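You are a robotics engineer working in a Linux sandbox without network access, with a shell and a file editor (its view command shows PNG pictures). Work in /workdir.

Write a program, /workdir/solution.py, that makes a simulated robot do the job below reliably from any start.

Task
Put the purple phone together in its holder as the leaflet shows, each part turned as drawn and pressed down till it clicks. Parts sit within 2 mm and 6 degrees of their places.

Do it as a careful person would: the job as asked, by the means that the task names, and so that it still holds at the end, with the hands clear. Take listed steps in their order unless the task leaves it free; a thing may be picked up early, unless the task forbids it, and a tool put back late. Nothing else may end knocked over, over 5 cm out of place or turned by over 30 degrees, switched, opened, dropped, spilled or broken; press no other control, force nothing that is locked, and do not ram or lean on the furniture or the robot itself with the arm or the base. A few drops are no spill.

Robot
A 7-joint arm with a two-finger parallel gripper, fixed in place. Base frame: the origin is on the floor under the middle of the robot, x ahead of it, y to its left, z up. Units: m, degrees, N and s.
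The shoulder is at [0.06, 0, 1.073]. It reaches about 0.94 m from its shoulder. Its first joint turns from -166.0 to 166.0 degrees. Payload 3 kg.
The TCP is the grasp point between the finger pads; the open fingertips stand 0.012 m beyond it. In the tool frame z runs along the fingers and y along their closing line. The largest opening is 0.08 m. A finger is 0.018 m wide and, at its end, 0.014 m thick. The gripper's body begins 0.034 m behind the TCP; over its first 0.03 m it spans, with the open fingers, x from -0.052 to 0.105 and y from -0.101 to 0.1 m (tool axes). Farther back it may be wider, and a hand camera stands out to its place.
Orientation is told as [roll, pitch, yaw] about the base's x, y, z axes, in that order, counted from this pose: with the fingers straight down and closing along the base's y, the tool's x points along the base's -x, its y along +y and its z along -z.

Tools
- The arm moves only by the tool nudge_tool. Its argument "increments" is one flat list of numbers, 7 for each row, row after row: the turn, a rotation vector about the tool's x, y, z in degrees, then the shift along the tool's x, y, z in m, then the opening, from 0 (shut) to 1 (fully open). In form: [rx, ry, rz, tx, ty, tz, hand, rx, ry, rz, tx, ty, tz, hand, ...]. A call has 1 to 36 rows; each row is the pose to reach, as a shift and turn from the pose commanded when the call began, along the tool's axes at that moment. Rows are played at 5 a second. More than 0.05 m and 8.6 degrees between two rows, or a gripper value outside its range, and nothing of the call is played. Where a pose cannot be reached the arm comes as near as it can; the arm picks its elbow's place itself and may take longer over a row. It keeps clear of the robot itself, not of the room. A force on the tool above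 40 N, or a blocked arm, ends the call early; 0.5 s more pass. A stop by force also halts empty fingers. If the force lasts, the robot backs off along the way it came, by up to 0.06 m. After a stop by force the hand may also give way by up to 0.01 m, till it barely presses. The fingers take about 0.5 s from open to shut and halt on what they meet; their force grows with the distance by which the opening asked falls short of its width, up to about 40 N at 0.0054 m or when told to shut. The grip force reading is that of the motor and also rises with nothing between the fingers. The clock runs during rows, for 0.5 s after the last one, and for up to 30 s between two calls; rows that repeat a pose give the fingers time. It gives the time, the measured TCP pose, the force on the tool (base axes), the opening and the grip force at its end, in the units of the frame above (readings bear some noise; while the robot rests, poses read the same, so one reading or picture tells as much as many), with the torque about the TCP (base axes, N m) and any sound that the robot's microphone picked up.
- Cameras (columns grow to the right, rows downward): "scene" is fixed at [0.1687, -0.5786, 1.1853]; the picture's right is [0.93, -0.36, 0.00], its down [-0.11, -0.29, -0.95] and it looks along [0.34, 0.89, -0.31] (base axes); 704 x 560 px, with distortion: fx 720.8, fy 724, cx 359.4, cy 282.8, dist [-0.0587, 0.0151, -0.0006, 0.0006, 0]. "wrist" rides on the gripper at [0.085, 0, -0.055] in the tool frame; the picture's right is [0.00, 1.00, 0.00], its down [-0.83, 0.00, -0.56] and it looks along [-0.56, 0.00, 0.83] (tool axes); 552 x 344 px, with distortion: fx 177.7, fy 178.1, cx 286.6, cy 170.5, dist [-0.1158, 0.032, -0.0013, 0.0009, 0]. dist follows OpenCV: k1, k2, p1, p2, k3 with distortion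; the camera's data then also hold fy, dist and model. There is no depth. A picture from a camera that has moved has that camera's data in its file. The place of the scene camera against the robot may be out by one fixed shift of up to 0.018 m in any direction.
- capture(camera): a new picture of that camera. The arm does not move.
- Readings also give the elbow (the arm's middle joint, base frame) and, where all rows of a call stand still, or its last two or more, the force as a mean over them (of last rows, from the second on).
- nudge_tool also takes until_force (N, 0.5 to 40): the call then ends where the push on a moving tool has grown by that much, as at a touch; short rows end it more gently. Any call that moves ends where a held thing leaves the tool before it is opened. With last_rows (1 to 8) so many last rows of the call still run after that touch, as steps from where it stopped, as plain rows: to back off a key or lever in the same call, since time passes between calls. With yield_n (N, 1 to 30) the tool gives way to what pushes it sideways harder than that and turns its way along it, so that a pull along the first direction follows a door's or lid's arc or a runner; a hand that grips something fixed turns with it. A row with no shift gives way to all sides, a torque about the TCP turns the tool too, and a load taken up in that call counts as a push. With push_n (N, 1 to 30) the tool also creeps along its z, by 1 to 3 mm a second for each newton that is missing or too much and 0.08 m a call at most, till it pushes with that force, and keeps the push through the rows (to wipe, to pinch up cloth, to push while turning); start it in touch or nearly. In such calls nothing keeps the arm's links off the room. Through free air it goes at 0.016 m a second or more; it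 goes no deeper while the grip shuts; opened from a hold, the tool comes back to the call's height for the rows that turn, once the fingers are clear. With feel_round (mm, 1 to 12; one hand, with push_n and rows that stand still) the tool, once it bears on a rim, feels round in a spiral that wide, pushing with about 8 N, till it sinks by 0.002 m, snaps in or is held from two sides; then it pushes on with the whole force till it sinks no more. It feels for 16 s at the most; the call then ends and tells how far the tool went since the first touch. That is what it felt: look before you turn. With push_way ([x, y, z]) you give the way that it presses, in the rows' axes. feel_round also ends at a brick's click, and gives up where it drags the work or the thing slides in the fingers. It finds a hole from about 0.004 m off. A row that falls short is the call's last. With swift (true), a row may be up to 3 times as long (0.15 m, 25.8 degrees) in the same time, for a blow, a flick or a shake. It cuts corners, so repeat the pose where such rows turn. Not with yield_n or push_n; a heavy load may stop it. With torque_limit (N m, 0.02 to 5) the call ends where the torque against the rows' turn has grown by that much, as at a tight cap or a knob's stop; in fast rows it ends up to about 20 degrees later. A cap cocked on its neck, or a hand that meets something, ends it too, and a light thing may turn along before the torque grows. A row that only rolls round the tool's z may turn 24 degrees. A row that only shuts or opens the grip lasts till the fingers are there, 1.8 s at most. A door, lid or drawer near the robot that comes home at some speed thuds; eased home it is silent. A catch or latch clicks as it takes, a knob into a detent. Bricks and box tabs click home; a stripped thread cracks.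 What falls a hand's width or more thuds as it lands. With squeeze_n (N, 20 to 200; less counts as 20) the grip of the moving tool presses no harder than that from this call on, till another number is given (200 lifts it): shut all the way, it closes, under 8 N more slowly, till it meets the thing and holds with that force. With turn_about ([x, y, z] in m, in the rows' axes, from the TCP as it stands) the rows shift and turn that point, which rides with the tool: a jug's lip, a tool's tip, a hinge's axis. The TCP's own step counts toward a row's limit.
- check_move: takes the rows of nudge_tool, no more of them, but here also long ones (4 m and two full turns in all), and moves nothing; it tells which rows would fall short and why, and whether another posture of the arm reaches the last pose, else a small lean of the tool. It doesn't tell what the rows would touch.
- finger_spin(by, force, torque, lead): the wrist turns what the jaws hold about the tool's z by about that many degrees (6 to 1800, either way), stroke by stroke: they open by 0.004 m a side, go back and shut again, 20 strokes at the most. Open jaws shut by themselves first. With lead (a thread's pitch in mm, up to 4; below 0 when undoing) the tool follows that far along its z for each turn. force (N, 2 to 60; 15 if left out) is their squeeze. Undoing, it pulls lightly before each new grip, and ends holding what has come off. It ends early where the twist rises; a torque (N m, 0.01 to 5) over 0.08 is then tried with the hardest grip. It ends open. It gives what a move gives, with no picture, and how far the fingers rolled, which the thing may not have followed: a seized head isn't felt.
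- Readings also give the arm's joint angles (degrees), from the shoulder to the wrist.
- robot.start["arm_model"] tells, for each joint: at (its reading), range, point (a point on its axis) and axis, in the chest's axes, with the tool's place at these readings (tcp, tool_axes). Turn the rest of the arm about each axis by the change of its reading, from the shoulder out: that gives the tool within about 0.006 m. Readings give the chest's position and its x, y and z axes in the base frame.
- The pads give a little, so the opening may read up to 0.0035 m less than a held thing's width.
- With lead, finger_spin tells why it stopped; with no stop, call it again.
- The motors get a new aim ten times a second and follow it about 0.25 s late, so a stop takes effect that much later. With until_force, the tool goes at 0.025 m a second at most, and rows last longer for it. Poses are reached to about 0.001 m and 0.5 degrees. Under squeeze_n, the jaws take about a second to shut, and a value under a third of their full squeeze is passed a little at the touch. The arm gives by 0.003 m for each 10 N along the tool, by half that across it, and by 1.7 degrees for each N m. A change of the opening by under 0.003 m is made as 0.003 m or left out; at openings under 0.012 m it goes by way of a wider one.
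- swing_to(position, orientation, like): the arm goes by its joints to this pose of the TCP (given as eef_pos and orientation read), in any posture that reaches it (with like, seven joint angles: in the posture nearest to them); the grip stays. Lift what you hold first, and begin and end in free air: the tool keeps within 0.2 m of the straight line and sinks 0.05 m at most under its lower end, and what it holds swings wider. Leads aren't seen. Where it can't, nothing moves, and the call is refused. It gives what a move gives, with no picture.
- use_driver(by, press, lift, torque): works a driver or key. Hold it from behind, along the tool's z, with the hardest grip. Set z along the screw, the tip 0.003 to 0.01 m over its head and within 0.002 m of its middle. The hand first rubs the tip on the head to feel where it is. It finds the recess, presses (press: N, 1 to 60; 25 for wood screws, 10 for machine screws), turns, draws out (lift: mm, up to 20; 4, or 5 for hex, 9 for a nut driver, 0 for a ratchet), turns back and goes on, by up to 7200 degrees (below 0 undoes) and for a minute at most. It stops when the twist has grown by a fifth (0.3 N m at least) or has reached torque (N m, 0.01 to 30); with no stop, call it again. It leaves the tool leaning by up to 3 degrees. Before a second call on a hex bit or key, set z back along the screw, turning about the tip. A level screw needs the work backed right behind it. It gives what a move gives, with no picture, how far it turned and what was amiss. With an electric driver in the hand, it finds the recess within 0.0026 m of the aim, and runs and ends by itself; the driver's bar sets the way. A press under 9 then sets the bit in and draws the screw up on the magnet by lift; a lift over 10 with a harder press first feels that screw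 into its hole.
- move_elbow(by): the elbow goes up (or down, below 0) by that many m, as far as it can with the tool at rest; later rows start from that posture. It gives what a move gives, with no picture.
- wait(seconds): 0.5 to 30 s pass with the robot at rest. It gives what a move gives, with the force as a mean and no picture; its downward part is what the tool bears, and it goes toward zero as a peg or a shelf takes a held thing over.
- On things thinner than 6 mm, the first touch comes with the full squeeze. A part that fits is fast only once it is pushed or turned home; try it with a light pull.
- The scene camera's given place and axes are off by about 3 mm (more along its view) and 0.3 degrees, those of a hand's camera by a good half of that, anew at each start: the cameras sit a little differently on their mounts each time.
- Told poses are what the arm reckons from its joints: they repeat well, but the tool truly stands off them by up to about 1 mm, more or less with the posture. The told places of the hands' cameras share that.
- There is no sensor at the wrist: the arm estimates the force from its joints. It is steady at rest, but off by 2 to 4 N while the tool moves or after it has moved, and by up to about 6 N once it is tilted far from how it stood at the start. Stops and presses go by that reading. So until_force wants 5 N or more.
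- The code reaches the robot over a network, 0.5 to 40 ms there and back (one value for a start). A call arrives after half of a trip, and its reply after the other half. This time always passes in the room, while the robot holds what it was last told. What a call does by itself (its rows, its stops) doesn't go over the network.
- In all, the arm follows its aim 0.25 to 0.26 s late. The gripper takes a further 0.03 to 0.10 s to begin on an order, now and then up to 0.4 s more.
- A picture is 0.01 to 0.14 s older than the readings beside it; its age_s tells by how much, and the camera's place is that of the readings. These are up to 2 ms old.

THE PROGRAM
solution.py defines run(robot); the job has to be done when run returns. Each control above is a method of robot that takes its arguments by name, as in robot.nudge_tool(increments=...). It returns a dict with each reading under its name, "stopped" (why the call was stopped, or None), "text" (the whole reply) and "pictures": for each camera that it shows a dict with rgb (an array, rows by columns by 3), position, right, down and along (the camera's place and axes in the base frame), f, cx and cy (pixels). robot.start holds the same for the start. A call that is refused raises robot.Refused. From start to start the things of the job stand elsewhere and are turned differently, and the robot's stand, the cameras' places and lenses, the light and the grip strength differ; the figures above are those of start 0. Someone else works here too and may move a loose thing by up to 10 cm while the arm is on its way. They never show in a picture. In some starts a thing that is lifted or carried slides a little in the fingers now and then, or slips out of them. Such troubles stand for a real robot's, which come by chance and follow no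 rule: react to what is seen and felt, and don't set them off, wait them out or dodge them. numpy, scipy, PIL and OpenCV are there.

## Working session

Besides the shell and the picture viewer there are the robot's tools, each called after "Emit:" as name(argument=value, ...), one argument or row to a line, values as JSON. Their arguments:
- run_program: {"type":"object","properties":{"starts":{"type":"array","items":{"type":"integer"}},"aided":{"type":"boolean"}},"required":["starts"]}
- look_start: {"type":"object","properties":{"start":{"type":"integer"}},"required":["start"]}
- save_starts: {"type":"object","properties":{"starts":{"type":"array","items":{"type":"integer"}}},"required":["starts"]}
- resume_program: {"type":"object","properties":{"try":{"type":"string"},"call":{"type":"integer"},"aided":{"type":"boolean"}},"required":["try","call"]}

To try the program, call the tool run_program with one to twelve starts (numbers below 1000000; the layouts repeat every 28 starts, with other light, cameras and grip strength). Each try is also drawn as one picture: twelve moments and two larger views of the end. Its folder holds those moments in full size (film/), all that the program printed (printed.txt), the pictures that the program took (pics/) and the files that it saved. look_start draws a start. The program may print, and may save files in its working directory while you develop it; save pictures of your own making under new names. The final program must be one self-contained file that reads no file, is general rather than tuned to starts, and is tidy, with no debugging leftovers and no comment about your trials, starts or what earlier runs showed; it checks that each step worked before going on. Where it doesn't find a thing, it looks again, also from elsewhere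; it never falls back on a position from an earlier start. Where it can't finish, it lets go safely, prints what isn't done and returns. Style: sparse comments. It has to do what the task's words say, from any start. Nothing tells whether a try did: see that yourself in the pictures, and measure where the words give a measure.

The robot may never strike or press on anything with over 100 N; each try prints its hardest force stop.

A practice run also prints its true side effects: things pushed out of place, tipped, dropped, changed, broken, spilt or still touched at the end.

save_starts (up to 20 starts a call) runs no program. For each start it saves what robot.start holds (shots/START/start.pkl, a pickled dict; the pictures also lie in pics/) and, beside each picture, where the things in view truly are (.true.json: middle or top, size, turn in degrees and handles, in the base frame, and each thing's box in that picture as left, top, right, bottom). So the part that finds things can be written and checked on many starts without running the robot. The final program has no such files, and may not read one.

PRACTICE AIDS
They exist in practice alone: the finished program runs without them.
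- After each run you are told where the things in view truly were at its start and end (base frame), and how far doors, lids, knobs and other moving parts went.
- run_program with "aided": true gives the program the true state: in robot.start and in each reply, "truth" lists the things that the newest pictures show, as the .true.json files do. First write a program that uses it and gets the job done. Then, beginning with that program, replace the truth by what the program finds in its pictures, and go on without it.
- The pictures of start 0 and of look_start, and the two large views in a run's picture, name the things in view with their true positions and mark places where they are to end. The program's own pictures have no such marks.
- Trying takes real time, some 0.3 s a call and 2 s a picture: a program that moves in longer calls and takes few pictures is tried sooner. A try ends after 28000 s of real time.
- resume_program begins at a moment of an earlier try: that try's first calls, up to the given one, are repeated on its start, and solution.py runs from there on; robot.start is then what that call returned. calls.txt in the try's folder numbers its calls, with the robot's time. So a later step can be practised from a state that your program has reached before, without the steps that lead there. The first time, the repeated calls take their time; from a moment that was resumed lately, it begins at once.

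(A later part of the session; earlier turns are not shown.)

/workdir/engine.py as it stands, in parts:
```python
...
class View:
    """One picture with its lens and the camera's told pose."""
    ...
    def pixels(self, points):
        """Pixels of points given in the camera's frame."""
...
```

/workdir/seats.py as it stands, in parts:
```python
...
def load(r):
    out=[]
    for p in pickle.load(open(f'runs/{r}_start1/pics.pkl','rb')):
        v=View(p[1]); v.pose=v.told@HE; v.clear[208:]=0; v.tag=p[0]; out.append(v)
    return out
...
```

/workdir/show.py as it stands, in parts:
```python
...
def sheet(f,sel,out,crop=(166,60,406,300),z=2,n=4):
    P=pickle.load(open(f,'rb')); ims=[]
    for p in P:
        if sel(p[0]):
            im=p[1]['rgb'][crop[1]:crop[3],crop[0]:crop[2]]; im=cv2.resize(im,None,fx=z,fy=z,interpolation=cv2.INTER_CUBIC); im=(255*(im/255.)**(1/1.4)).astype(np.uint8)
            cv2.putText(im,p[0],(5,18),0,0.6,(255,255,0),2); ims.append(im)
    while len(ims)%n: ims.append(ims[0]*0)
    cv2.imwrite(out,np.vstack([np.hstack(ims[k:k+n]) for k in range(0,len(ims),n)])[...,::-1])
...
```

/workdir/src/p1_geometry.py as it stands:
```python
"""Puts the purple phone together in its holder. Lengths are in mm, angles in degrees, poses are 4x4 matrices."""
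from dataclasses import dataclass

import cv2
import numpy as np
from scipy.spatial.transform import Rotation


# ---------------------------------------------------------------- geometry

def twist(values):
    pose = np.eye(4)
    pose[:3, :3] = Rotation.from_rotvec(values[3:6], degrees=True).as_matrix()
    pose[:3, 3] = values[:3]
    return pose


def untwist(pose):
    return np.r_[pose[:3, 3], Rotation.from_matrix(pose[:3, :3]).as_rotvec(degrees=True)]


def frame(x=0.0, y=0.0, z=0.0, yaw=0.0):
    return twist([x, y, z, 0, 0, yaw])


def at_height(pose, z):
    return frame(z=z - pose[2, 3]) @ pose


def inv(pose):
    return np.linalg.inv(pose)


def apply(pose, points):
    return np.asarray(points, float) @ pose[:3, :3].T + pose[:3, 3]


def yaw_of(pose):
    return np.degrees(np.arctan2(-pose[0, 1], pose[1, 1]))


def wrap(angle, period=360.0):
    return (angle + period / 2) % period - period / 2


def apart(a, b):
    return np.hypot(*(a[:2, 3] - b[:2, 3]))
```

```bash
cd /workdir && cat engine.py && cat geom.py && cat arm1.py && cat arm2.py
```

```text
from geom import *


class View:
    """One picture with its lens and the camera's told pose."""

    rays_of = {}

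    def __init__(self, picture):
        self.rgb = picture["rgb"].astype(np.float32)
        self.size = np.array(self.rgb.shape[1::-1])
        u, _, vt = np.linalg.svd(np.array([picture[k] for k in ("right", "down", "along")], float).T)
        self.told = np.eye(4)
        self.told[:3, :3] = u @ vt
        self.told[:3, 3] = np.array(picture["position"]) * 1000
        self.pose = self.told
        self.focal = np.array([picture["f"], picture.get("fy", picture["f"])], float)
        self.centre = np.array([picture["cx"], picture["cy"]], float)
        self.dist = np.array(picture.get("dist", np.zeros(5)), float)
        self.clear = np.ones(self.rgb.shape[:2], np.float32)

    @property
    def rays(self):
        key = (*self.focal, *self.centre, *self.dist)
        if key not in self.rays_of:
            grid = np.stack(np.meshgrid(*map(np.arange, self.size)), -1).astype(float)
            K = np.array([[self.focal[0], 0, self.centre[0]], [0, self.focal[1], self.centre[1]], [0, 0, 1]])
            flat = cv2.undistortPointsIter(grid.reshape(-1, 1, 2), K, self.dist, None, None, (3, 60, 1e-7))
            self.rays_of[key] = np.dstack([flat.reshape(grid.shape), np.ones(grid.shape[:2])]).astype(np.float32)
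        return self.rays_of[key]

    def pixels(self, points):
        """Pixels of points given in the camera's frame."""
        depth = np.maximum(points[..., 2], 1.0)
        x, y = (np.clip(points[..., i] / depth, -3, 3) for i in (0, 1))
        k1, k2, p1, p2, k3 = self.dist
        r2 = x * x + y * y
        gain = 1 + r2 * (k1 + r2 * (k2 + r2 * k3))
        bent = [x * gain + 2 * p1 * x * y + p2 * (r2 + 2 * x * x), y * gain + p1 * (r2 + 2 * y * y) + 2 * p2 * x * y]
        return np.stack(bent, -1) * self.focal + self.centre

    def box(self, seen, layer, margin):
        """Pixel bounds of a layer of a model whose pose in the camera's frame is `seen`."""
        x, y, w, h, _, z0, z1 = layer[:7]
        corners = [(x + i * w / 2, y + j * h / 2, z) for i in (-1, 0, 1) for j in (-1, 0, 1) for z in (z0, z1)]
        uv = self.pixels(apply(seen, corners))
        return np.r_[np.clip(uv.min(0) - margin, 0, self.size), np.clip(uv.max(0) + margin + 1, 0, self.size)].astype(int)


def outline_distance(px, py, layer):
    x, y, w, h, r = layer[:5]
    qx, qy = np.abs(px - x) - (w / 2 - r), np.abs(py - y) - (h / 2 - r)
    return np.hypot(np.maximum(qx, 0), np.maximum(qy, 0)) + np.minimum(np.maximum(qx, qy), 0) - r


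def coverage(distance):
    slope = np.hypot(*np.gradient(distance))
    return np.clip(0.5 - distance / (slope + 1e-6), 0, 1)


def faces(view, seen, model, roi):
    """Yields (colour name, pixel slices within roi, coverage) for each face, back to front."""
    back = inv(seen)
    eye = back[:3, 3].astype(np.float32)
    rays = view.rays[roi[1]:roi[3], roi[0]:roi[2]] @ back[:3, :3].T.astype(np.float32)
    fall = np.maximum(-rays[..., 2], 0.02)
    sx, sy = rays[..., 0] / fall, rays[..., 1] / fall
    for layer in model:
        z0, z1, colour = layer[5:]
        u0, v0, u1, v1 = np.clip(view.box(seen, layer, 2), np.tile(roi[:2], 2), np.tile(roi[2:], 2)) - np.tile(roi[:2], 2)
        if u1 - u0 < 2 or v1 - v0 < 2:
            continue
        at = np.s_[v0:v1, u0:u1]
        cuts = [outline_distance(eye[0] + sx[at] * (eye[2] - z), eye[1] + sy[at] * (eye[2] - z), layer)
                for z in np.linspace(z1, z0, 1 + min(int(np.ceil(z1 - z0)), 5), dtype=np.float32)]
        if z1 > z0:
            yield colour + " side", at, coverage(np.min(cuts, 0))
        yield colour, at, coverage(cuts[0])


def paint(view, seen, model, roi, colours):
    depth = len(next(iter(colours.values())))
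    image = np.zeros((roi[3] - roi[1], roi[2] - roi[0], depth), np.float32)
    for name, at, alpha in faces(view, seen, model, roi):
        image[at] += alpha[..., None] * (colours[name] - image[at])
    return image


def blur(image, sigma):
    return cv2.GaussianBlur(image, (0, 0), sigma).reshape(image.shape) if sigma else image


class Match:
    """Compares a model with one view by their edges; the faces' colours are taken from the view."""

    SOFTNESS = 0.9

    def __init__(self, view, model, seen, scale, clear=None):
        self.view, self.model, self.scale = view, model, scale
        boxes = np.array([view.box(seen, layer, 8 + 3 * scale) for layer in model])
        self.roi = roi = np.r_[boxes[:, :2].min(0), boxes[:, 2:].max(0)]
        self.usable = (roi[2:] - roi[:2]).min() > 8
        if not self.usable:
            return
        at = np.s_[roi[1]:roi[3], roi[0]:roi[2]]
        self.clear = (view.clear if clear is None else clear)[at][..., None]
        self.spread = np.maximum(blur(self.clear, 2.5 + scale), 1e-3), np.maximum(blur(self.clear, scale), 1e-3)
        self.data = self.edges(view.rgb[at])
        self.names = sorted({layer[7] + side for layer in model for side in ("", " side")[:1 + (layer[6] > layer[5])]})

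    def edges(self, image):
        image = image * self.clear
        return (blur(image, self.scale) / self.spread[1] - blur(image, 2.5 + self.scale) / self.spread[0]) * self.clear

    def draw(self, seen, colours):
        return self.edges(blur(paint(self.view, seen, self.model, self.roi, colours), self.SOFTNESS))

    def compare(self, seen):
        """Solves the colours; returns the weighted residual."""
        basis = self.draw(seen, dict(zip(self.names, np.eye(len(self.names), dtype=np.float32))))
        self.band = np.abs(basis).max(2) > 0.01
        self.basis, data = basis[self.band], self.data[self.band]
        self.weight = np.ones((len(data), 1), np.float32)
        for _ in range(2):
            A = self.basis * self.weight
            colours = np.linalg.solve(A.T @ A + 0.02 * np.eye(len(self.names)), A.T @ (data * self.weight))
            self.drawn = self.basis @ colours
            miss = np.linalg.norm(data - self.drawn, axis=1, keepdims=True)
            self.noise = max(np.median(miss), 1.0) if len(miss) else 1.0
            self.weight = (1 + (miss / (2.5 * self.noise)) ** 2) ** -0.5
        self.colours = dict(zip(self.names, colours.astype(np.float32)))
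        self.score = 1 - ((data - self.drawn) ** 2).sum() / ((data ** 2).sum() + 1e-6)
        return ((data - self.drawn) * self.weight / self.noise).ravel()

    def change(self, seen, model=None):
        """Weighted change of the drawing for a nearby pose, less what other colours would explain."""
        step = (self.draw(seen, self.colours)[self.band] - self.drawn) * self.weight
        A = self.basis * self.weight
        step -= A @ np.linalg.solve(A.T @ A + 0.02 * np.eye(A.shape[1]), A.T @ step)
        return (step / self.noise).ravel()


def fit(items, poses, spread, scales=(2.0, 0.7)):
    """Finds the parameters for which poses(parameters) lays each (view, model) of items onto its picture.

    `spread` is how far each parameter is expected to lie from zero. Returns the parameters and the matches.
    """
    spread = np.asarray(spread, float)
    free = np.flatnonzero(spread)
    values = np.zeros(len(spread))
    for scale in scales:
        matches = [Match(view, model, seen, scale) for (view, model), seen in zip(items, poses(values))]
        used = [i for i, match in enumerate(matches) if match.usable]
        if not used:
            return values, []
        for _ in range(8):
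            seen = poses(values)
            residual = np.concatenate([matches[i].compare(seen[i]) for i in used])
            moved = [poses(values + 0.05 * np.eye(len(values))[k]) for k in free]
            J = np.array([np.concatenate([matches[i].change(m[i]) for i in used]) for m in moved]).T / 0.05
            prior = (3 + 3 * scale) ** 2 / spread[free] ** 2
            step = np.linalg.solve(J.T @ J + np.diag(prior), J.T @ residual - prior * values[free])
            values[free] += step * min(1.0, (0.5 + scale) / np.abs(step).max())
            if np.abs(step).max() < 0.03 * scale:
                break
    return values, [matches[i] for i in used]
import cv2
import numpy as np
from scipy.spatial.transform import Rotation


def frame(x=0.0, y=0.0, z=0.0, yaw=0.0):
    return twist([x, y, z, 0, 0, yaw])


def twist(v):
    T = np.eye(4)
    T[:3, :3] = Rotation.from_rotvec(v[3:6], degrees=True).as_matrix()
    T[:3, 3] = v[:3]
    return T


def untwist(T):
    return np.r_[T[:3, 3], Rotation.from_matrix(T[:3, :3]).as_rotvec(degrees=True)]


def inv(T):
    return np.linalg.inv(T)


def apply(T, points):
    return np.asarray(points, float) @ T[:3, :3].T + T[:3, 3]


def yaw_of(T):
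    return np.degrees(np.arctan2(T[1, 0], T[0, 0]))


def wrap(angle, period=360.0):
    return (angle + period / 2) % period - period / 2
import pickle
np.set_printoptions(precision=2,suppress=True,linewidth=170)
FLIP=np.diag([-1.,1,-1,1])
def tool(x,y,z,yaw): return frame(x,y,z,yaw)@FLIP
def up(T,h): return frame(z=h)@T
class Arm:
    def __init__(s,robot):
        s.r=robot; s.take(robot.start); s.gap=min(80.,robot.start['gripper_width']*1000); s.C=s.T.copy(); s.pics=[]
    def take(s,o):
        s.o=o; T=np.eye(4); T[:3,:3]=Rotation.from_euler('xyz',o['orientation'],degrees=True).as_matrix(); T[:3,3]=np.array(o['eef_pos'])*1000
        s.T=T@FLIP; s.width=o['gripper_width']*1000; s.f=np.array(o.get('mean force',o['force']))
        extra=[l for l in o['text'].split('\n') if l.split(':')[0] not in ('clock','eef_pos','orientation','force','mean force','ft_torque','gripper_width','grip_force','joint angles','elbow','chest position','chest axes') and not l.startswith(('joints allow','stopped in row'))]
        if extra: print('    >>',extra,[k for k in o if 'sound' in k or 'hear' in k])
        return o
    def play(s,Ts,free=True,**kw):
        rows=[untwist(inv(s.C)@T) for T in Ts]
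        o=s.take(s.r.nudge_tool(increments=[float(x) for r in rows for x in (*r[3:6],*(r[:3]/1000),s.gap/80)],**kw))
        if o['stopped']:
            d=Ts[-1][:3,3]-s.C[:3,3]; k=np.clip((s.T[:3,3]-s.C[:3,3])@d/(d@d+1e-9),0,1); s.C=s.C@twist(rows[-1]*k)
        else:
            s.C=Ts[-1]
            e=untwist(inv(s.C)@s.T)
            if free: s.C=s.C@twist(e*(0.3 if np.abs(e).max()<1.5 else 1))
        return o
    def go(s,T,gap=None,step=35,hold=1,**kw):
        if gap is not None: s.gap=gap
        while True:
            d=untwist(inv(s.C)@T)
            n=max(1,int(np.ceil(max(np.linalg.norm(d[:3])/step,np.linalg.norm(d[3:])/7.5))))
            m=min(n,36-hold); Ts=[s.C@twist(d*k/n) for k in range(1,m+1)]
            o=s.play(Ts+[Ts[-1]]*hold,**kw)
            if m==n or o['stopped']: return o
    def fine(s,T,tol=0.3,n=6,**kw):
        for i in range(n):
            s.go(T,hold=2,**kw)
            if np.abs(s.err(T)[:3]).max()<tol: break
    def err(s,T): return untwist(inv(T)@s.T)
    def grip(s,gap,**kw):
        s.gap=gap; return s.play([s.C],free=False,**kw)
    def shot(s,tag):
        c=s.r.capture(camera='wrist'); s.pics.append((tag,c['pictures']['wrist'],s.T.copy(),s.width)); pickle.dump(s.pics,open('pics.pkl','wb')); return c
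H=frame(624.46,309.73,753.8,-90)
SMAT=frame(611.98,45.2,751,-85.5)
SM=dict(battery=(-54,108),coil=(54,108),port=(-81,46),selfie=(-27,46),ear=(27,46),headphone=(81,46),speaker=(-81,-4),coin=(-27,-4),wide=(27,-4),zoom=(81,-4),square=(-81,-56),long=(-27,-56),sim=(27,-56),memory=(81,-56),link=(-81,-108),antenna=(-27,-108),bezel=(27,-108))
REST={k:SMAT@frame(x,y,0,90 if k in('antenna','bezel') else 0) for k,(x,y) in SM.items()}
REST.update(chassis=frame(472.96,525.18,751,-95.43),board=frame(566.46,516.31,751,-95.4),shell=frame(661.84,507,751,-95.45))
# seat x,y,z, height, grip x,y,yaw,width,tip
J=dict(chassis=(0,0,0,4, 0,0,180,66,-1.5),port=(57.5,-14.7,1.8,1.3, 0,0,90,15,0),board=(-4,0,1.8,1.3, -11,-21,180,16,0),
 headphone=(-61.5,15.75,1.8,4, 0,0,90,10,2.3),ear=(-61.5,0,1.8,4, 0,0,90,8,2.3),selfie=(-61.5,-16,1.8,4, 0,0,90,9,1.5),
 coin=(57.5,23.6,1.8,4, 0,0,90,9,2),speaker=(57.9,8.2,1.8,5, 0,0,90,15,2.5),
 square=(-43,17,3.1,2.1, 0,0,180,19,0.8),zoom=(-43,-3,3.1,4, 0,0,90,10,1.5),wide=(-43,-19,3.1,4, 0,0,90,12,1.5),
 memory=(30,-21,4.6,.7, 0,0,180,11,-0.2),sim=(11.5,-21,4.6,.7, 0,0,180,12,-0.2),long=(-15,-21,3.1,2.1, 0,0,180,12,0.8),link=(48.5,-21,3.3,2.3, 0,0,90,15,1),
 battery=(9,8.85,1.8,4, 0,0,180,37.6,1),antenna=(-61.5,0,1.8,5.7, 0,0,90,8,3),coil=(9,8.85,5.8,.9, 0,0,180,37.6,-0.2),shell=(0,0,4,4.8, 0,0,180,66,1),bezel=(-43,-11,8.8,2.1, 0,0,90,17,0.8))
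def pick(a,k,T=None,squeeze=20):
    sx,sy,sz,h,gx,gy,yaw,w,tip=J[k]; G=tool(gx,gy,tip+12,yaw); T=(REST[k] if T is None else T)@G
    a.go(up(a.C,max(0,800-a.C[2,3]))); a.go(up(T,35),gap=min(80,w+8)); a.fine(T,step=10)
    a.grip(0,squeeze_n=squeeze); a.play([a.C]*3,free=False); G=inv(REST[k])@a.T
    print(k,'gripped',a.width,a.o['grip_force'],a.err(T),a.f)
    a.go(up(T,35),step=10); print('  lifted',a.width,a.o['stopped'],a.o['joint angles']); a.shot(k+' lifted')
def push(a,T,top=20,dz=1.5):
    f0=a.f0
    for i in range(14):
        f=a.f-f0; print('   z',round(a.T[2,3]-12-H[2,3],2),'xy',a.err(T)[:2],'f',f,'w',a.width)
        if f[2]>top or 'click' in a.o['text']: break
        a.play([frame(*(f[:2]*0.08+f[2]*0*f[:2]),-dz)@a.C]*3,free=False)
def place(a,k,top=20):
    sx,sy,sz,h,gx,gy,yaw,w,tip=J[k]; T=H@frame(sx,sy,sz)@tool(gx,gy,tip+12,yaw)
    a.go(up(T,35)); a.fine(up(T,7),step=10); a.f0=a.f; a.shot(k+' hover')
    a.go(up(T,-2),step=0.6,until_force=5,free=False); print(k,'touch',a.err(T),a.o['stopped'] and 'stop','seat tip z',sz+tip)
    push(a,T,top)
    a.go(up(T,a.T[2,3]-T[2,3]+0.0),free=False,hold=0)
    a.grip(min(80,a.width+5)); a.go(up(T,30),step=10); a.shot(k+' placed')
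def press(a,x,y,yaw,z,top=20):
    T=H@tool(x,y,z+12,yaw); a.go(up(T,20),gap=0); a.fine(up(T,4),step=10); a.f0=a.f
    a.go(up(T,-2),step=0.6,until_force=5,free=False); print('press',x,y,z)
    push(a,T,top); a.go(up(T,30),step=10,free=False); a.shot('pressed')
# seat x,y,z, height | grip x,y,yaw,width,tip, lowest tip z | press x,y,yaw, top
J=dict(chassis=(0,0,0,4, 0,0,180,66,-1.5,-3, 15,-25,180),
 port=(57.5,-14.7,1.8,4.2, 2.5,0,180,25.4,-0.2,4.2, 60,-14.7,180),
 board=(-4,0,1.8,3.5, -2,-21,180,16,-0.2,4.2, -40,-5,180),
 headphone=(-61.5,15.75,1.8,4, 0,0,90,10,1.8,4.6, -61.5,17,90),
 ear=(-61.5,0,1.8,4, 0,0,90,8,1.8,4.6, -61.5,0,90),
 selfie=(-61.5,-16,1.8,4, 0,0,90,9,1.3,4.6, -61.5,-18,90),
 coin=(57.5,23.6,1.8,4, 2.5,0,180,9,1.5,4.4, 60,24,180),
 speaker=(57.9,8.2,1.8,5, 2,0,180,16,3.0,6.4, 60,8.2,180),
 square=(-43,17,3.1,2.1, 0,0,180,19,0.5,4.9, -43,19,180),
 zoom=(-43,-3,3.1,4, 0,0,180,10,1.2,5.6, -43,-3,180),
 wide=(-43,-19,3.1,4, 0,-3,90,12,1.4,6.2, -43,-24,180),
 memory=(30,-21,4.6,.7, -3.5,0,180,11,-0.4,5.5, 30,-23,90),
 sim=(11.5,-21,4.6,.7, 0,0,180,12,-0.4,5.5, 11.5,-21,180),
 long=(-15,-21,3.1,2.1, 6,0,180,12,0.6,5.0, -15,-23,90),
 link=(48.5,-21,3.3,2.3, 0,-3,90,15,0.9,5.7, 48.5,-24,90),
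 battery=(9,8.85,1.8,4, 0,0,180,37.6,2.0,5.7, 9,8.85,180),
 antenna=(-61.5,0,1.8,5.7, 0,0,180,50,2.8,4.5, -61.5,0,180),
 coil=(9,8.85,5.8,.9, 0,0,180,37.6,-0.4,6.0, 9,8.85,180),
 shell=(0,0,4,4.8, 0,0,180,66,1,4, 0,0,90),
 bezel=(-43,-11,8.8,2.1, 0,0,90,17,0.6,9.5, -43,-11,180))
def pick(a,k,squeeze=20):
    sx,sy,sz,h,gx,gy,yaw,w,tip=J[k][:9]; G=tool(gx,gy,tip+12,yaw); T=REST[k]@G
    a.go(up(a.C,max(0,790-a.C[2,3]))); a.go(up(T,25),gap=min(80,w+6)); a.fine(T,step=10,tol=0.35,n=4); a.shot(k+' around')
    a.grip(0,squeeze_n=squeeze); G=inv(REST[k])@a.T; G[:3,3]+=G[:3,1]*((np.array([gx,gy,tip+12])-G[:3,3])@G[:3,1])
    print(k,'gripped',a.width,a.o['grip_force'],a.err(T),a.f)
    a.go(up(T,25),step=10); print('  lifted',a.width,a.o['stopped'],a.o['joint angles'])
    return G
def place(a,k,G):
    sx,sy,sz,h,gx,gy,yaw,w,tip,low=J[k][:10]; T=H@frame(sx,sy,sz+1.3)@G
    a.go(up(T,20)); a.fine(up(T,6),step=10,tol=0.35,n=4); a.f0=a.f; a.shot(k+' hover')
    for dz in (3,2,1,0,-1,-2,-3):
        a.play([up(T,dz)]*3,free=False); f=a.f-a.f0
        print('   foot',round(sz+1.3+a.T[2,3]-T[2,3],2),'tip',round(a.T[2,3]-12-H[2,3],2),'xy',a.err(T)[:2],'f',f)
        if f[2]>2.0: break
    a.grip(min(80,max(12.5,w+4))); a.go(up(T,15),step=5); a.shot(k+' placed')
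def press(a,k,top=34):
    sx,sy,sz,h=J[k][:4]; x,y,yaw=J[k][10:]
    T=H@tool(x,y,sz+h+12,yaw); a.go(up(T,15),gap=0); a.grip(0); a.fine(up(T,5),step=10,tol=0.6,n=2); a.f0=a.f; log=[]
    for dz in np.arange(2,-22,-2.):
        a.play([up(T,dz)]*2,free=False); f=a.f-a.f0; log.append((round(a.T[2,3]-12-H[2,3],1),round(f[2])))
        if a.o.get('heard') or f[2]>top: break
    print('   press',k,'top',sz+h,[(float(p),q) for p,q in log],a.o.get('heard'),a.err(T)[:2],f)
    a.go(up(T,15),step=10,free=False); a.go(H@tool(sx,sy+65,sz+h+12+10,90),gap=80); a.shot(k+' pressed')
def do(a,ks):
    for k in ks:
        G=pick(a,k); place(a,k,G); press(a,k)
```

```bash
cd /workdir && cat seats.py && cat t2.py && cat show.py && cat solution.py | tail -30 && ls runs shots shots/0 shots/0/pics && cat start0/pics/000_wrist.json
```

```text
from engine import *
from models0 import *
import pickle,time
np.set_printoptions(precision=2,suppress=True,linewidth=150)
import sweep
v0=View(sweep.P[0][1]); c=sweep.cams(sweep.he,sweep.d*0)[0]; T=np.eye(4); T[:3,:3]=c.R.T; T[:3,3]=c.p*1000; HE=inv(v0.told)@T; print(untwist(HE))
def load(r):
    out=[]
    for p in pickle.load(open(f'runs/{r}_start1/pics.pkl','rb')):
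        v=View(p[1]); v.pose=v.told@HE; v.clear[208:]=0; v.tag=p[0]; out.append(v)
    return out
V=load('011')+load('012')
H=frame(624.46,309.73,753.8,-90)
def meas(name,model,T,vs,spread=[3,3,3,0,0,3]):
    ok=[]
    for v in vs:
        s=inv(v.pose)@T@frame(*np.mean([l[:2] for l in model],0)); uv=v.pixels(s[:3,3])
        if 60<uv[0]<490 and 10<uv[1]<195 and np.linalg.norm(s[:3,3])<150: ok.append(v)
    ok=ok[::max(1,len(ok)//10)]
    p,ms=fit([(v,model) for v in ok],lambda p:[inv(v.pose)@T@twist(p) for v in ok],spread)
    print(name,len(ok),untwist(inv(H)@T@twist(p)),np.round(np.mean([m.score for m in ms]),2),flush=True)
if __name__=='__main__':
    tags=[v.tag for v in V]; after=lambda k:[v for v in V[tags.index(k+' pressed'):] if 'around' not in v.tag and 'antenna' not in v.tag]
    A=[v for v in V[:tags.index('battery hover')] if 'around' not in v.tag]
    meas('bay',[mark(9,8.85,72,34,0,'k')],H@frame(z=1.8),A)
    meas('screws',[l for l in M['holder'] if l[7] in('screw','recess')],H@frame(z=-13.8),A)
    meas('gold',[mark(-39,-3,8,8,0,'black'),mark(-39,-19,10,10,0,'black'),mark(-39,-3,5.6,5.6,0,'gold'),mark(-39,-19,5.6,5.6,0,'gold')],H@frame(-4,0,3.2),[v for v in A if V.index(v)<tags.index('zoom hover')])
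    for k,s in dict(headphone=(-61.5,15.75,2),ear=(-61.5,0,2),selfie=(-61.5,-16,2),coin=(57.5,23.6,2),speaker=(57.9,8.2,2),square=(-43,17,4),zoom=(-43,-3,4),wide=(-43,-19,4),memory=(30,-21,5),sim=(11.5,-21,5),long=(-15,-21,4),link=(48.5,-21,3.5)).items():
        meas(k,M[k],H@frame(*s),after(k) if k!='selfie' else [v for v in after(k) if V.index(v)<32])
    meas('port',M['port'],H@frame(57.5,-14.7,2),[v for v in A if V.index(v)<tags.index('link hover')])
from sweep import *
exec(open('src/p1_geometry.py').read()); exec(open('src/p2_shapes.py').read())
from engine import outline_distance
from models0 import SM
N=dict(chassis='chassis',port='port board',board='logic board',headphone='headphone module',ear='ear speaker',selfie='selfie camera',coin='coin motor',speaker='speaker block',square='square shield',zoom='zoom camera',wide='wide camera',memory='memory card',sim='micro sim',long='long shield',link='link board',battery='pouch battery',antenna='antenna cover',coil='charging coil',shell='back shell',bezel='camera bezel')
mat=frame(611.98,45.2,751,-85.5)
POSE={N[k]:mat@frame(x,y,0,90 if k in('antenna','bezel') else 0) for k,(x,y) in SM.items()}
POSE.update({'chassis':frame(472.96,525.18,751,-95.43),'logic board':frame(566.46,516.31,751,-95.3),'back shell':frame(661.84,507,751,-95.45),'holder':frame(624.46,309.73,753.8,-90)})
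if __name__=='__main__':
  SHAPES['holder']=HOLDER; col={}; tiles=[]
  for k,m in SHAPES.items():
    w=2*max(abs(l[0])+l[2]/2 for l in m)+6; h=2*max(abs(l[1])+l[3]/2 for l in m)+6; s=0.1 if w<80 else 0.25; T=POSE[k]
    z=np.median([l[6] for l in m]); im=fuse(T[:2,3]/1000,yaw_of(T),(T[2,3]+z)/1000,w/1000,h/1000,s/1000,rmax=.17)
    X,Y=np.meshgrid((np.arange(im.shape[1])+.5)*s-w/2,h/2-(np.arange(im.shape[0])+.5)*s); lab=np.full(X.shape,-1)
    for i,l in enumerate(m): lab[outline_distance(X,Y,l)<0]=i
    for i,l in enumerate(m):
        if (lab==i).any(): col.setdefault(l[7],[]).append(np.median(im[lab==i],0))
    if k in('long shield','square shield','antenna cover','logic board','port board'):
        im=(255*np.clip(im/255,0,1)**(1/1.5)).astype(np.uint8); e=(lab!=np.roll(lab,1,0))|(lab!=np.roll(lab,1,1)); im[e]=(im[e]*.5+np.array([127,0,127])); t=np.zeros((580,450,3),np.uint8); t[:im.shape[0],:im.shape[1]]=im; tiles.append(t)
  for c,v in col.items(): print(c,np.round(np.median(v,0)),len(v))
  cv2.imwrite('tmp/sheet.png',np.hstack(tiles)[...,::-1])
  a=ruler(fuse(np.array([.61198,.0452]),-85.5,.743,.25,.32,0.0004,rmax=.3,minel=.5),.25,.32,10); b=ruler(fuse(np.array([.565,.517]),-95.4,.743,.25,.32,0.0004,rmax=.3,minel=.5),.25,.32,10)
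  cv2.imwrite('tmp/sheet2.png',np.hstack([a,b])[...,::-1])
  print('table',np.median(fuse(np.array([.53,.3]),0,.74,.03,.03,0.001,rmax=.3),(0,1)),'mat',np.median(fuse(np.array([.61,.045]),0,.743,.1,.1,0.001,rmax=.3),(0,1)))
import pickle,sys,cv2,numpy as np
def sheet(f,sel,out,crop=(166,60,406,300),z=2,n=4):
    P=pickle.load(open(f,'rb')); ims=[]
    for p in P:
        if sel(p[0]):
            im=p[1]['rgb'][crop[1]:crop[3],crop[0]:crop[2]]; im=cv2.resize(im,None,fx=z,fy=z,interpolation=cv2.INTER_CUBIC); im=(255*(im/255.)**(1/1.4)).astype(np.uint8)
            cv2.putText(im,p[0],(5,18),0,0.6,(255,255,0),2); ims.append(im)
    while len(ims)%n: ims.append(ims[0]*0)
    cv2.imwrite(out,np.vstack([np.hstack(ims[k:k+n]) for k in range(0,len(ims),n)])[...,::-1])
if __name__=='__main__':
    sheet(sys.argv[1],lambda t:any(s in t for s in sys.argv[2].split(',')),'tmp/sheet.png',*[eval(a) for a in sys.argv[3:]])
    print(k,'gripped',a.width,a.o['grip_force'],a.err(T),a.f)
    a.go(up(T,25),step=10); print('  lifted',a.width,a.o['stopped'],a.o['joint angles'])
    return G
def place(a,k,G):
    sx,sy,sz,h,gx,gy,yaw,w,tip,low=J[k][:10]; T=H@frame(sx,sy,sz+1.3)@G
    a.go(up(T,20)); a.fine(up(T,6),step=10,tol=0.35,n=4); a.f0=a.f; a.shot(k+' hover')
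    for dz in (3,2,1,0,-1,-2,-3):
        a.play([up(T,dz)]*3,free=False); f=a.f-a.f0
        print('   foot',round(sz+1.3+a.T[2,3]-T[2,3],2),'tip',round(a.T[2,3]-12-H[2,3],2),'xy',a.err(T)[:2],'f',f)
        if f[2]>2.0: break
    a.grip(min(80,max(12.5,w+4))); a.go(up(T,15),step=5); a.shot(k+' placed')
def press(a,k,top=34):
    sx,sy,sz,h=J[k][:4]; x,y,yaw=J[k][10:]
    T=H@tool(x,y,sz+h+12,yaw); a.go(up(T,15),gap=0); a.grip(0); a.fine(up(T,5),step=10,tol=0.6,n=2); a.f0=a.f; log=[]
    for dz in np.arange(2,-22,-2.):
        a.play([up(T,dz)]*2,free=False); f=a.f-a.f0; log.append((round(a.T[2,3]-12-H[2,3],1),round(f[2])))
        if a.o.get('heard') or f[2]>top: break
    print('   press',k,'top',sz+h,[(float(p),q) for p,q in log],a.o.get('heard'),a.err(T)[:2],f)
    a.go(up(T,15),step=10,free=False); a.go(H@tool(sx,sy+65,sz+h+12+10,90),gap=80); a.shot(k+' pressed')
def do(a,ks):
    for k in ks:
        G=pick(a,k); place(a,k,G); press(a,k)
J['antenna']=(-61.5,0,2.4,5.7, 0,12,90,7.6,3.3,6.9, -61.5,0,180)
J['coil']=(9,8.85,6.4,.9, 0,0,180,37.6,-1.3,6.0, 9,8.85,180)
J['shell']=(0,0,4.6,4.8, 0,0,180,66,0.5,4, 0,0,90)
J['bezel']=(-43,-11,9.4,2.1, 0,0,90,17,0,9.5, -43,-11,180)
def run(robot):
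    a=Arm(robot)
    press(a,'selfie',top=20)
    do(a,['antenna','coil','shell','bezel'])
runs:
002_start1
003_start1
004_start1
005_start1
006_start1
007_start1
008_start1
009_start1
010_start1
011_start1
012_start1
013_start1
014_start1

shots:
0
1
10
11
12
13
2
3
4
5
6
7
8
9

shots/0:
pics
start.pkl

shots/0/pics:
000_scene.json
000_scene.png
000_scene.true.json
000_wrist.json
000_wrist.png
000_wrist.true.json
{"position": [0.3875, -0.1956, 1.1413], "right": [0.0005, 1.0, 0.0007], "down": [0.8278, -0.0009, 0.5609], "along": [0.5609, 0.0003, -0.8279], "f": 177.7, "cx": 286.6, "cy": 170.5, "fy": 178.1, "dist": [-0.1158, 0.032, -0.0013, 0.0009, 0], "model": "radial", "age_s": 0.043}
```

View /workdir/start0/pics/000_scene.png

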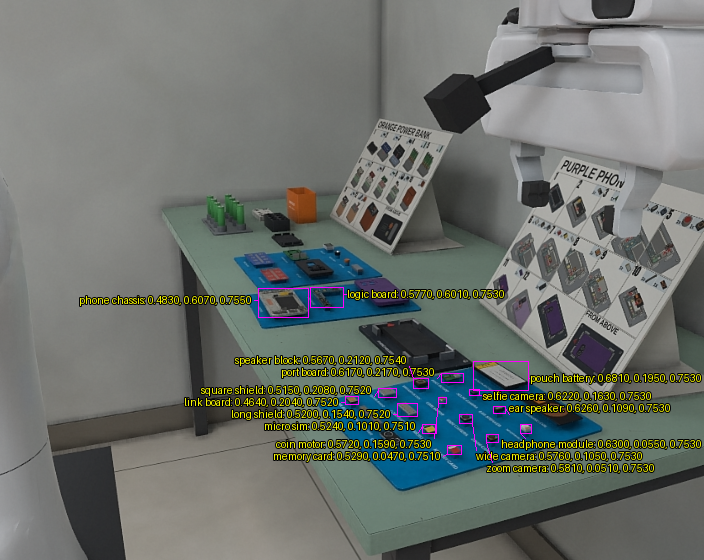

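View /workdir/tmp/leaf.png

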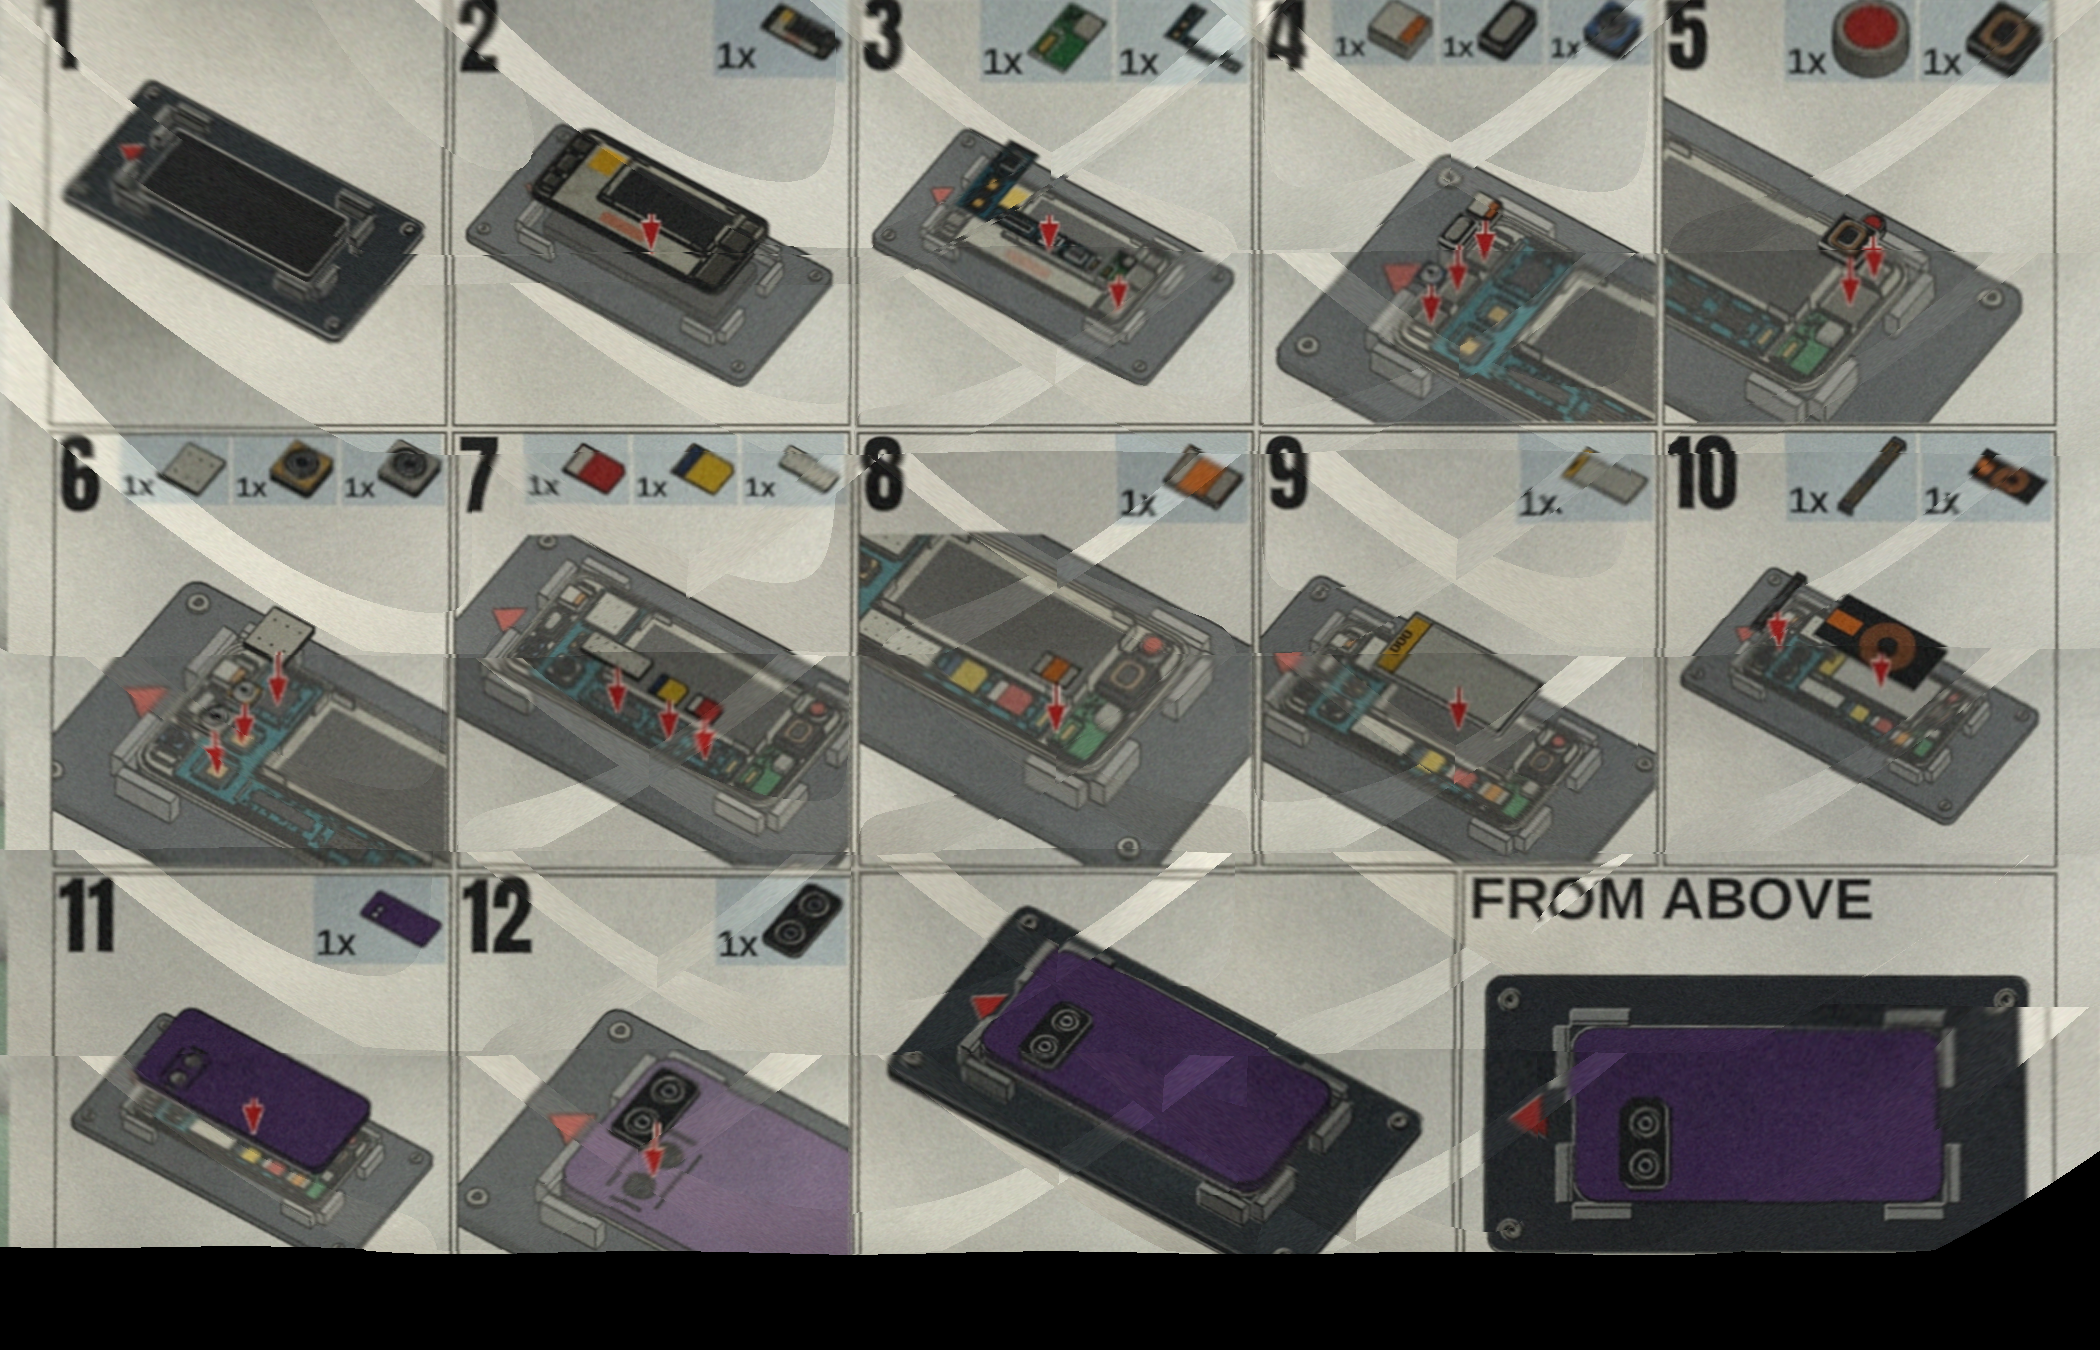

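```bash
cd /workdir && cat ex5.py | head -30; python3 -c "
import pickle,numpy as np,cv2
P=pickle.load(open('runs/007_start1/ex5.pkl','rb'))
print(type(P),len(P)); 
for p in P: print([ (type(x).__name__ if isinstance(x,dict) else np.round(x,3) if not isinstance(x,str) else x) for x in p] if not isinstance(p,dict) else p.keys())
" | head -40; head -c 900 shots/0/pics/000_scene.true.json; cat runs/014_start1/printed.txt | head -40; ls runs/014_start1
```

```text
def run(robot):
    a=Arm(robot)
    H=frame(624.46,309.73,753.6,-90)
    a.go(H@tool(0,0,80,0)); print(a.o['joint angles'])
    for k,T in enumerate([H@tool(0,0,40,0),H@tool(0,0,20,0),H@tool(30,10,30,90)]):
        a.go(T); print('go',a.err(T),a.f)
        for i in range(4):
            a.go(T,hold=0); print('  fix',a.err(T),a.f)
        a.take(robot.wait(seconds=1)); print('  wait',a.err(T),a.f)
    print('tiny steps')
    for ax in (0,1,2):
        for sg in (1,-1):
            for i in range(4):
                a.rows([np.eye(6)[ax]*0.25*sg]); print(ax,sg,a.err(T))
    print('descents')
    for i in range(2):
        for dz in (5,5,-10):
            a.rows([np.eye(6)[2]*dz*f for f in (.5,1)]); print(dz,a.err(T),a.f)
    o=a.grip(0); print(o['text'])
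    T=H@tool(0,0,16,0); a.go(T); a.go(T); print(a.err(T),a.f)
    o=a.go(H@tool(0,0,8,0),step=0.5,until_force=5); print(o['text'],a.err(T))
    for i in range(5):
        a.rows([np.eye(6)[2]*1.0]*3); print(a.err(T),a.f,a.o['stopped'])
    for i in range(7):
        a.rows([np.eye(6)[2]*-1.0]*3); print(a.err(T),a.f,a.o['stopped'])
    o=a.rows([np.zeros(6)]*10,push_n=15); print(o['text'],a.err(T))
    a.go(H@tool(0,0,60,0)); print(a.err(H@tool(0,0,60,0)))
    import pickle; pics=[]
    for g in (0,10,20,40,60,80):
        a.grip(g); print(g,a.width,a.o['grip_force']); pics.append((a.width,robot.capture(camera='wrist')['pictures']['wrist']))
<class 'list'> 6
[np.float64(0.0), 'dict']
[np.float64(10.0), 'dict']
[np.float64(20.0), 'dict']
[np.float64(40.0), 'dict']
[np.float64(60.0), 'dict']
[np.float64(80.0), 'dict']
{"time_s": 0.0, "things": [{"name": "phone chassis", "centre": [0.483, 0.607, 0.755], "size": [0.14, 0.066, 0.008], "yaw": -93.0, "tilt": 0, "foot_top_z": [0.751, 0.759], "box": [258, 288, 308, 317]}, {"name": "logic board", "centre": [0.577, 0.601, 0.753], "size": [0.1, 0.058, 0.004], "yaw": -93.0, "tilt": 0, "foot_top_z": [0.751, 0.755], "box": [310, 287, 343, 307]}, {"name": "port board", "centre": [0.617, 0.217, 0.753], "size": [0.015, 0.026, 0.005], "yaw": -85.0, "tilt": 0, "foot_top_z": [0.751, 0.756], "box": [441, 373, 463, 382]}, {"name": "selfie camera", "centre": [0.622, 0.163, 0.753], "size": [0.009, 0.009, 0.004], "yaw": -85.0, "tilt": 0, "foot_top_z": [0.751, 0.755], "box": [469, 389, 479, 395]}, {"name": "ear speaker", "centre": [0.626, 0.109, 0.753], "size": [0.008, 0.014, 0.004], "yaw": -85.0, "tilt": 0, "foot_top_z": [0.751, 0.755], "box": [493, 406, 505, 413]}, {"name":    >> ['stops so far: 2, the hardest at 40 N'] []
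    >> ['stops so far: 2, the hardest at 40 N'] []
    >> ['stops so far: 2, the hardest at 40 N'] []
    >> ['stops so far: 2, the hardest at 40 N'] []
    >> ['stops so far: 2, the hardest at 40 N'] []
    >> ['stops so far: 2, the hardest at 40 N'] []
    >> ['stops so far: 2, the hardest at 40 N'] []
    >> ['stops so far: 2, the hardest at 40 N'] []
    >> ['stops so far: 2, the hardest at 40 N'] []
    >> ['stops so far: 2, the hardest at 40 N'] []
    >> ['stops so far: 2, the hardest at 40 N'] []
   press selfie top 5.8 [(8.2, 1), (8.0, 4), (7.8, 7), (7.7, 12), (7.6, 15), (7.4, 19), (7.3, 23)] None [-0.24  0.47] [-7.42 -5.1  23.28]
    >> ['stops so far: 2, the hardest at 40 N'] []
    >> ['stops so far: 2, the hardest at 40 N'] []
    >> ['stops so far: 2, the hardest at 40 N'] []
    >> ['stops so far: 2, the hardest at 40 N'] []
    >> ['stops so far: 2, the hardest at 40 N'] []
    >> ['stops so far: 2, the hardest at 40 N'] []
    >> ['stops so far: 2, the hardest at 40 N'] []
    >> ['stops so far: 2, the hardest at 40 N'] []
    >> ['stops so far: 2, the hardest at 40 N'] []
antenna gripped 5.7 19.6 [ 0.1   0.06 -0.2  -0.3  -0.1  -0.  ] [0.24 1.92 0.51]
    >> ['stops so far: 2, the hardest at 40 N'] []
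  lifted 0.0 stopped in row 3: the held thing left the tool; the commanded pose is now the measured one [-12.2, 21.4, 17.7, 144.9, -22.8, 16.2, -68.3]
    >> ['stops so far: 2, the hardest at 40 N'] []
    >> ['stops so far: 2, the hardest at 40 N'] []
    >> ['stops so far: 2, the hardest at 40 N'] []
    >> ['stops so far: 2, the hardest at 40 N'] []
    >> ['stops so far: 2, the hardest at 40 N'] []
    >> ['stops so far: 2, the hardest at 40 N'] []
   foot 6.2 tip 9.7 xy [-0.35 -0.52] f [-0.45 -0.81  1.26]
    >> ['stops so far: 2, the hardest at 40 N'] []
   foot 5.6 tip 9.1 xy [-0.05 -0.52] f [-0.85 -0.6   1.36]
    >> ['stops so far: 2, the hardest at 40 N'] []
   foot 4.4 tip 7.9 xy [-0.14 -0.53] f [-0.76 -0.59  1.64]
    >> ['stops so far: 2, the hardest at 40 N'] []
   foot 3.6 tip 7.1 xy [-0.14 -0.53] f [-1.08 -0.42  1.05]
    >> ['stops so far: 2, the hardest at 40 N'] []
   foot 3.3 tip 6.8 xy [-0.44 -0.83] f [-1.25 -0.21  2.4 ]
    >> ['stops so far: 2, the hardest at 40 N'] []
calls.txt
film
film.png
pics
pics.pkl
printed.txt
solution.py
```

```bash
cd /workdir && cat > t3.py <<'EOF'
exec(open('src/p1_geometry.py').read())
from engine import View
import pickle
P=pickle.load(open('runs/007_start1/ex5.pkl','rb'))
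CAM=np.eye(4); CAM[:3,:3]=np.array([[0,1,0],[-.829,0,-.559],[-.559,0,.829]]).T; CAM[:3,3]=[85,0,-55]
CAM=CAM@twist([-0.88,2.75,-0.56,-0.21,0.04,-0.13])
ims=[]
for w,p in P:
    v=View(p); im=cv2.resize((255*(p['rgb']/255.)**(1/1.8)).astype(np.uint8),None,fx=4,fy=4,interpolation=cv2.INTER_CUBIC)
    for s in(-1,1):
        for z,x,t in((12,9,14),(0,9,14),(-8,9,14),(-20,11,22),(-34,11,26)):
            pts=[(i*x,s*(w/2+j*t),z) for i,j in((1,0),(1,1),(-1,1),(-1,0))]
            uv=(v.pixels(apply(inv(CAM),pts))+.5)*4-.5
            cv2.polylines(im,[np.int32(uv*16)],True,(255,0,255),1,cv2.LINE_AA,4)
    ims.append(im[4*170:4*310,4*170:4*410])
cv2.imwrite('tmp/sheet.png',np.vstack([np.hstack(ims[k:k+2]) for k in (0,2,4)])[...,::-1])
EOF
python3 t3.py
```

```text
(no output)
```

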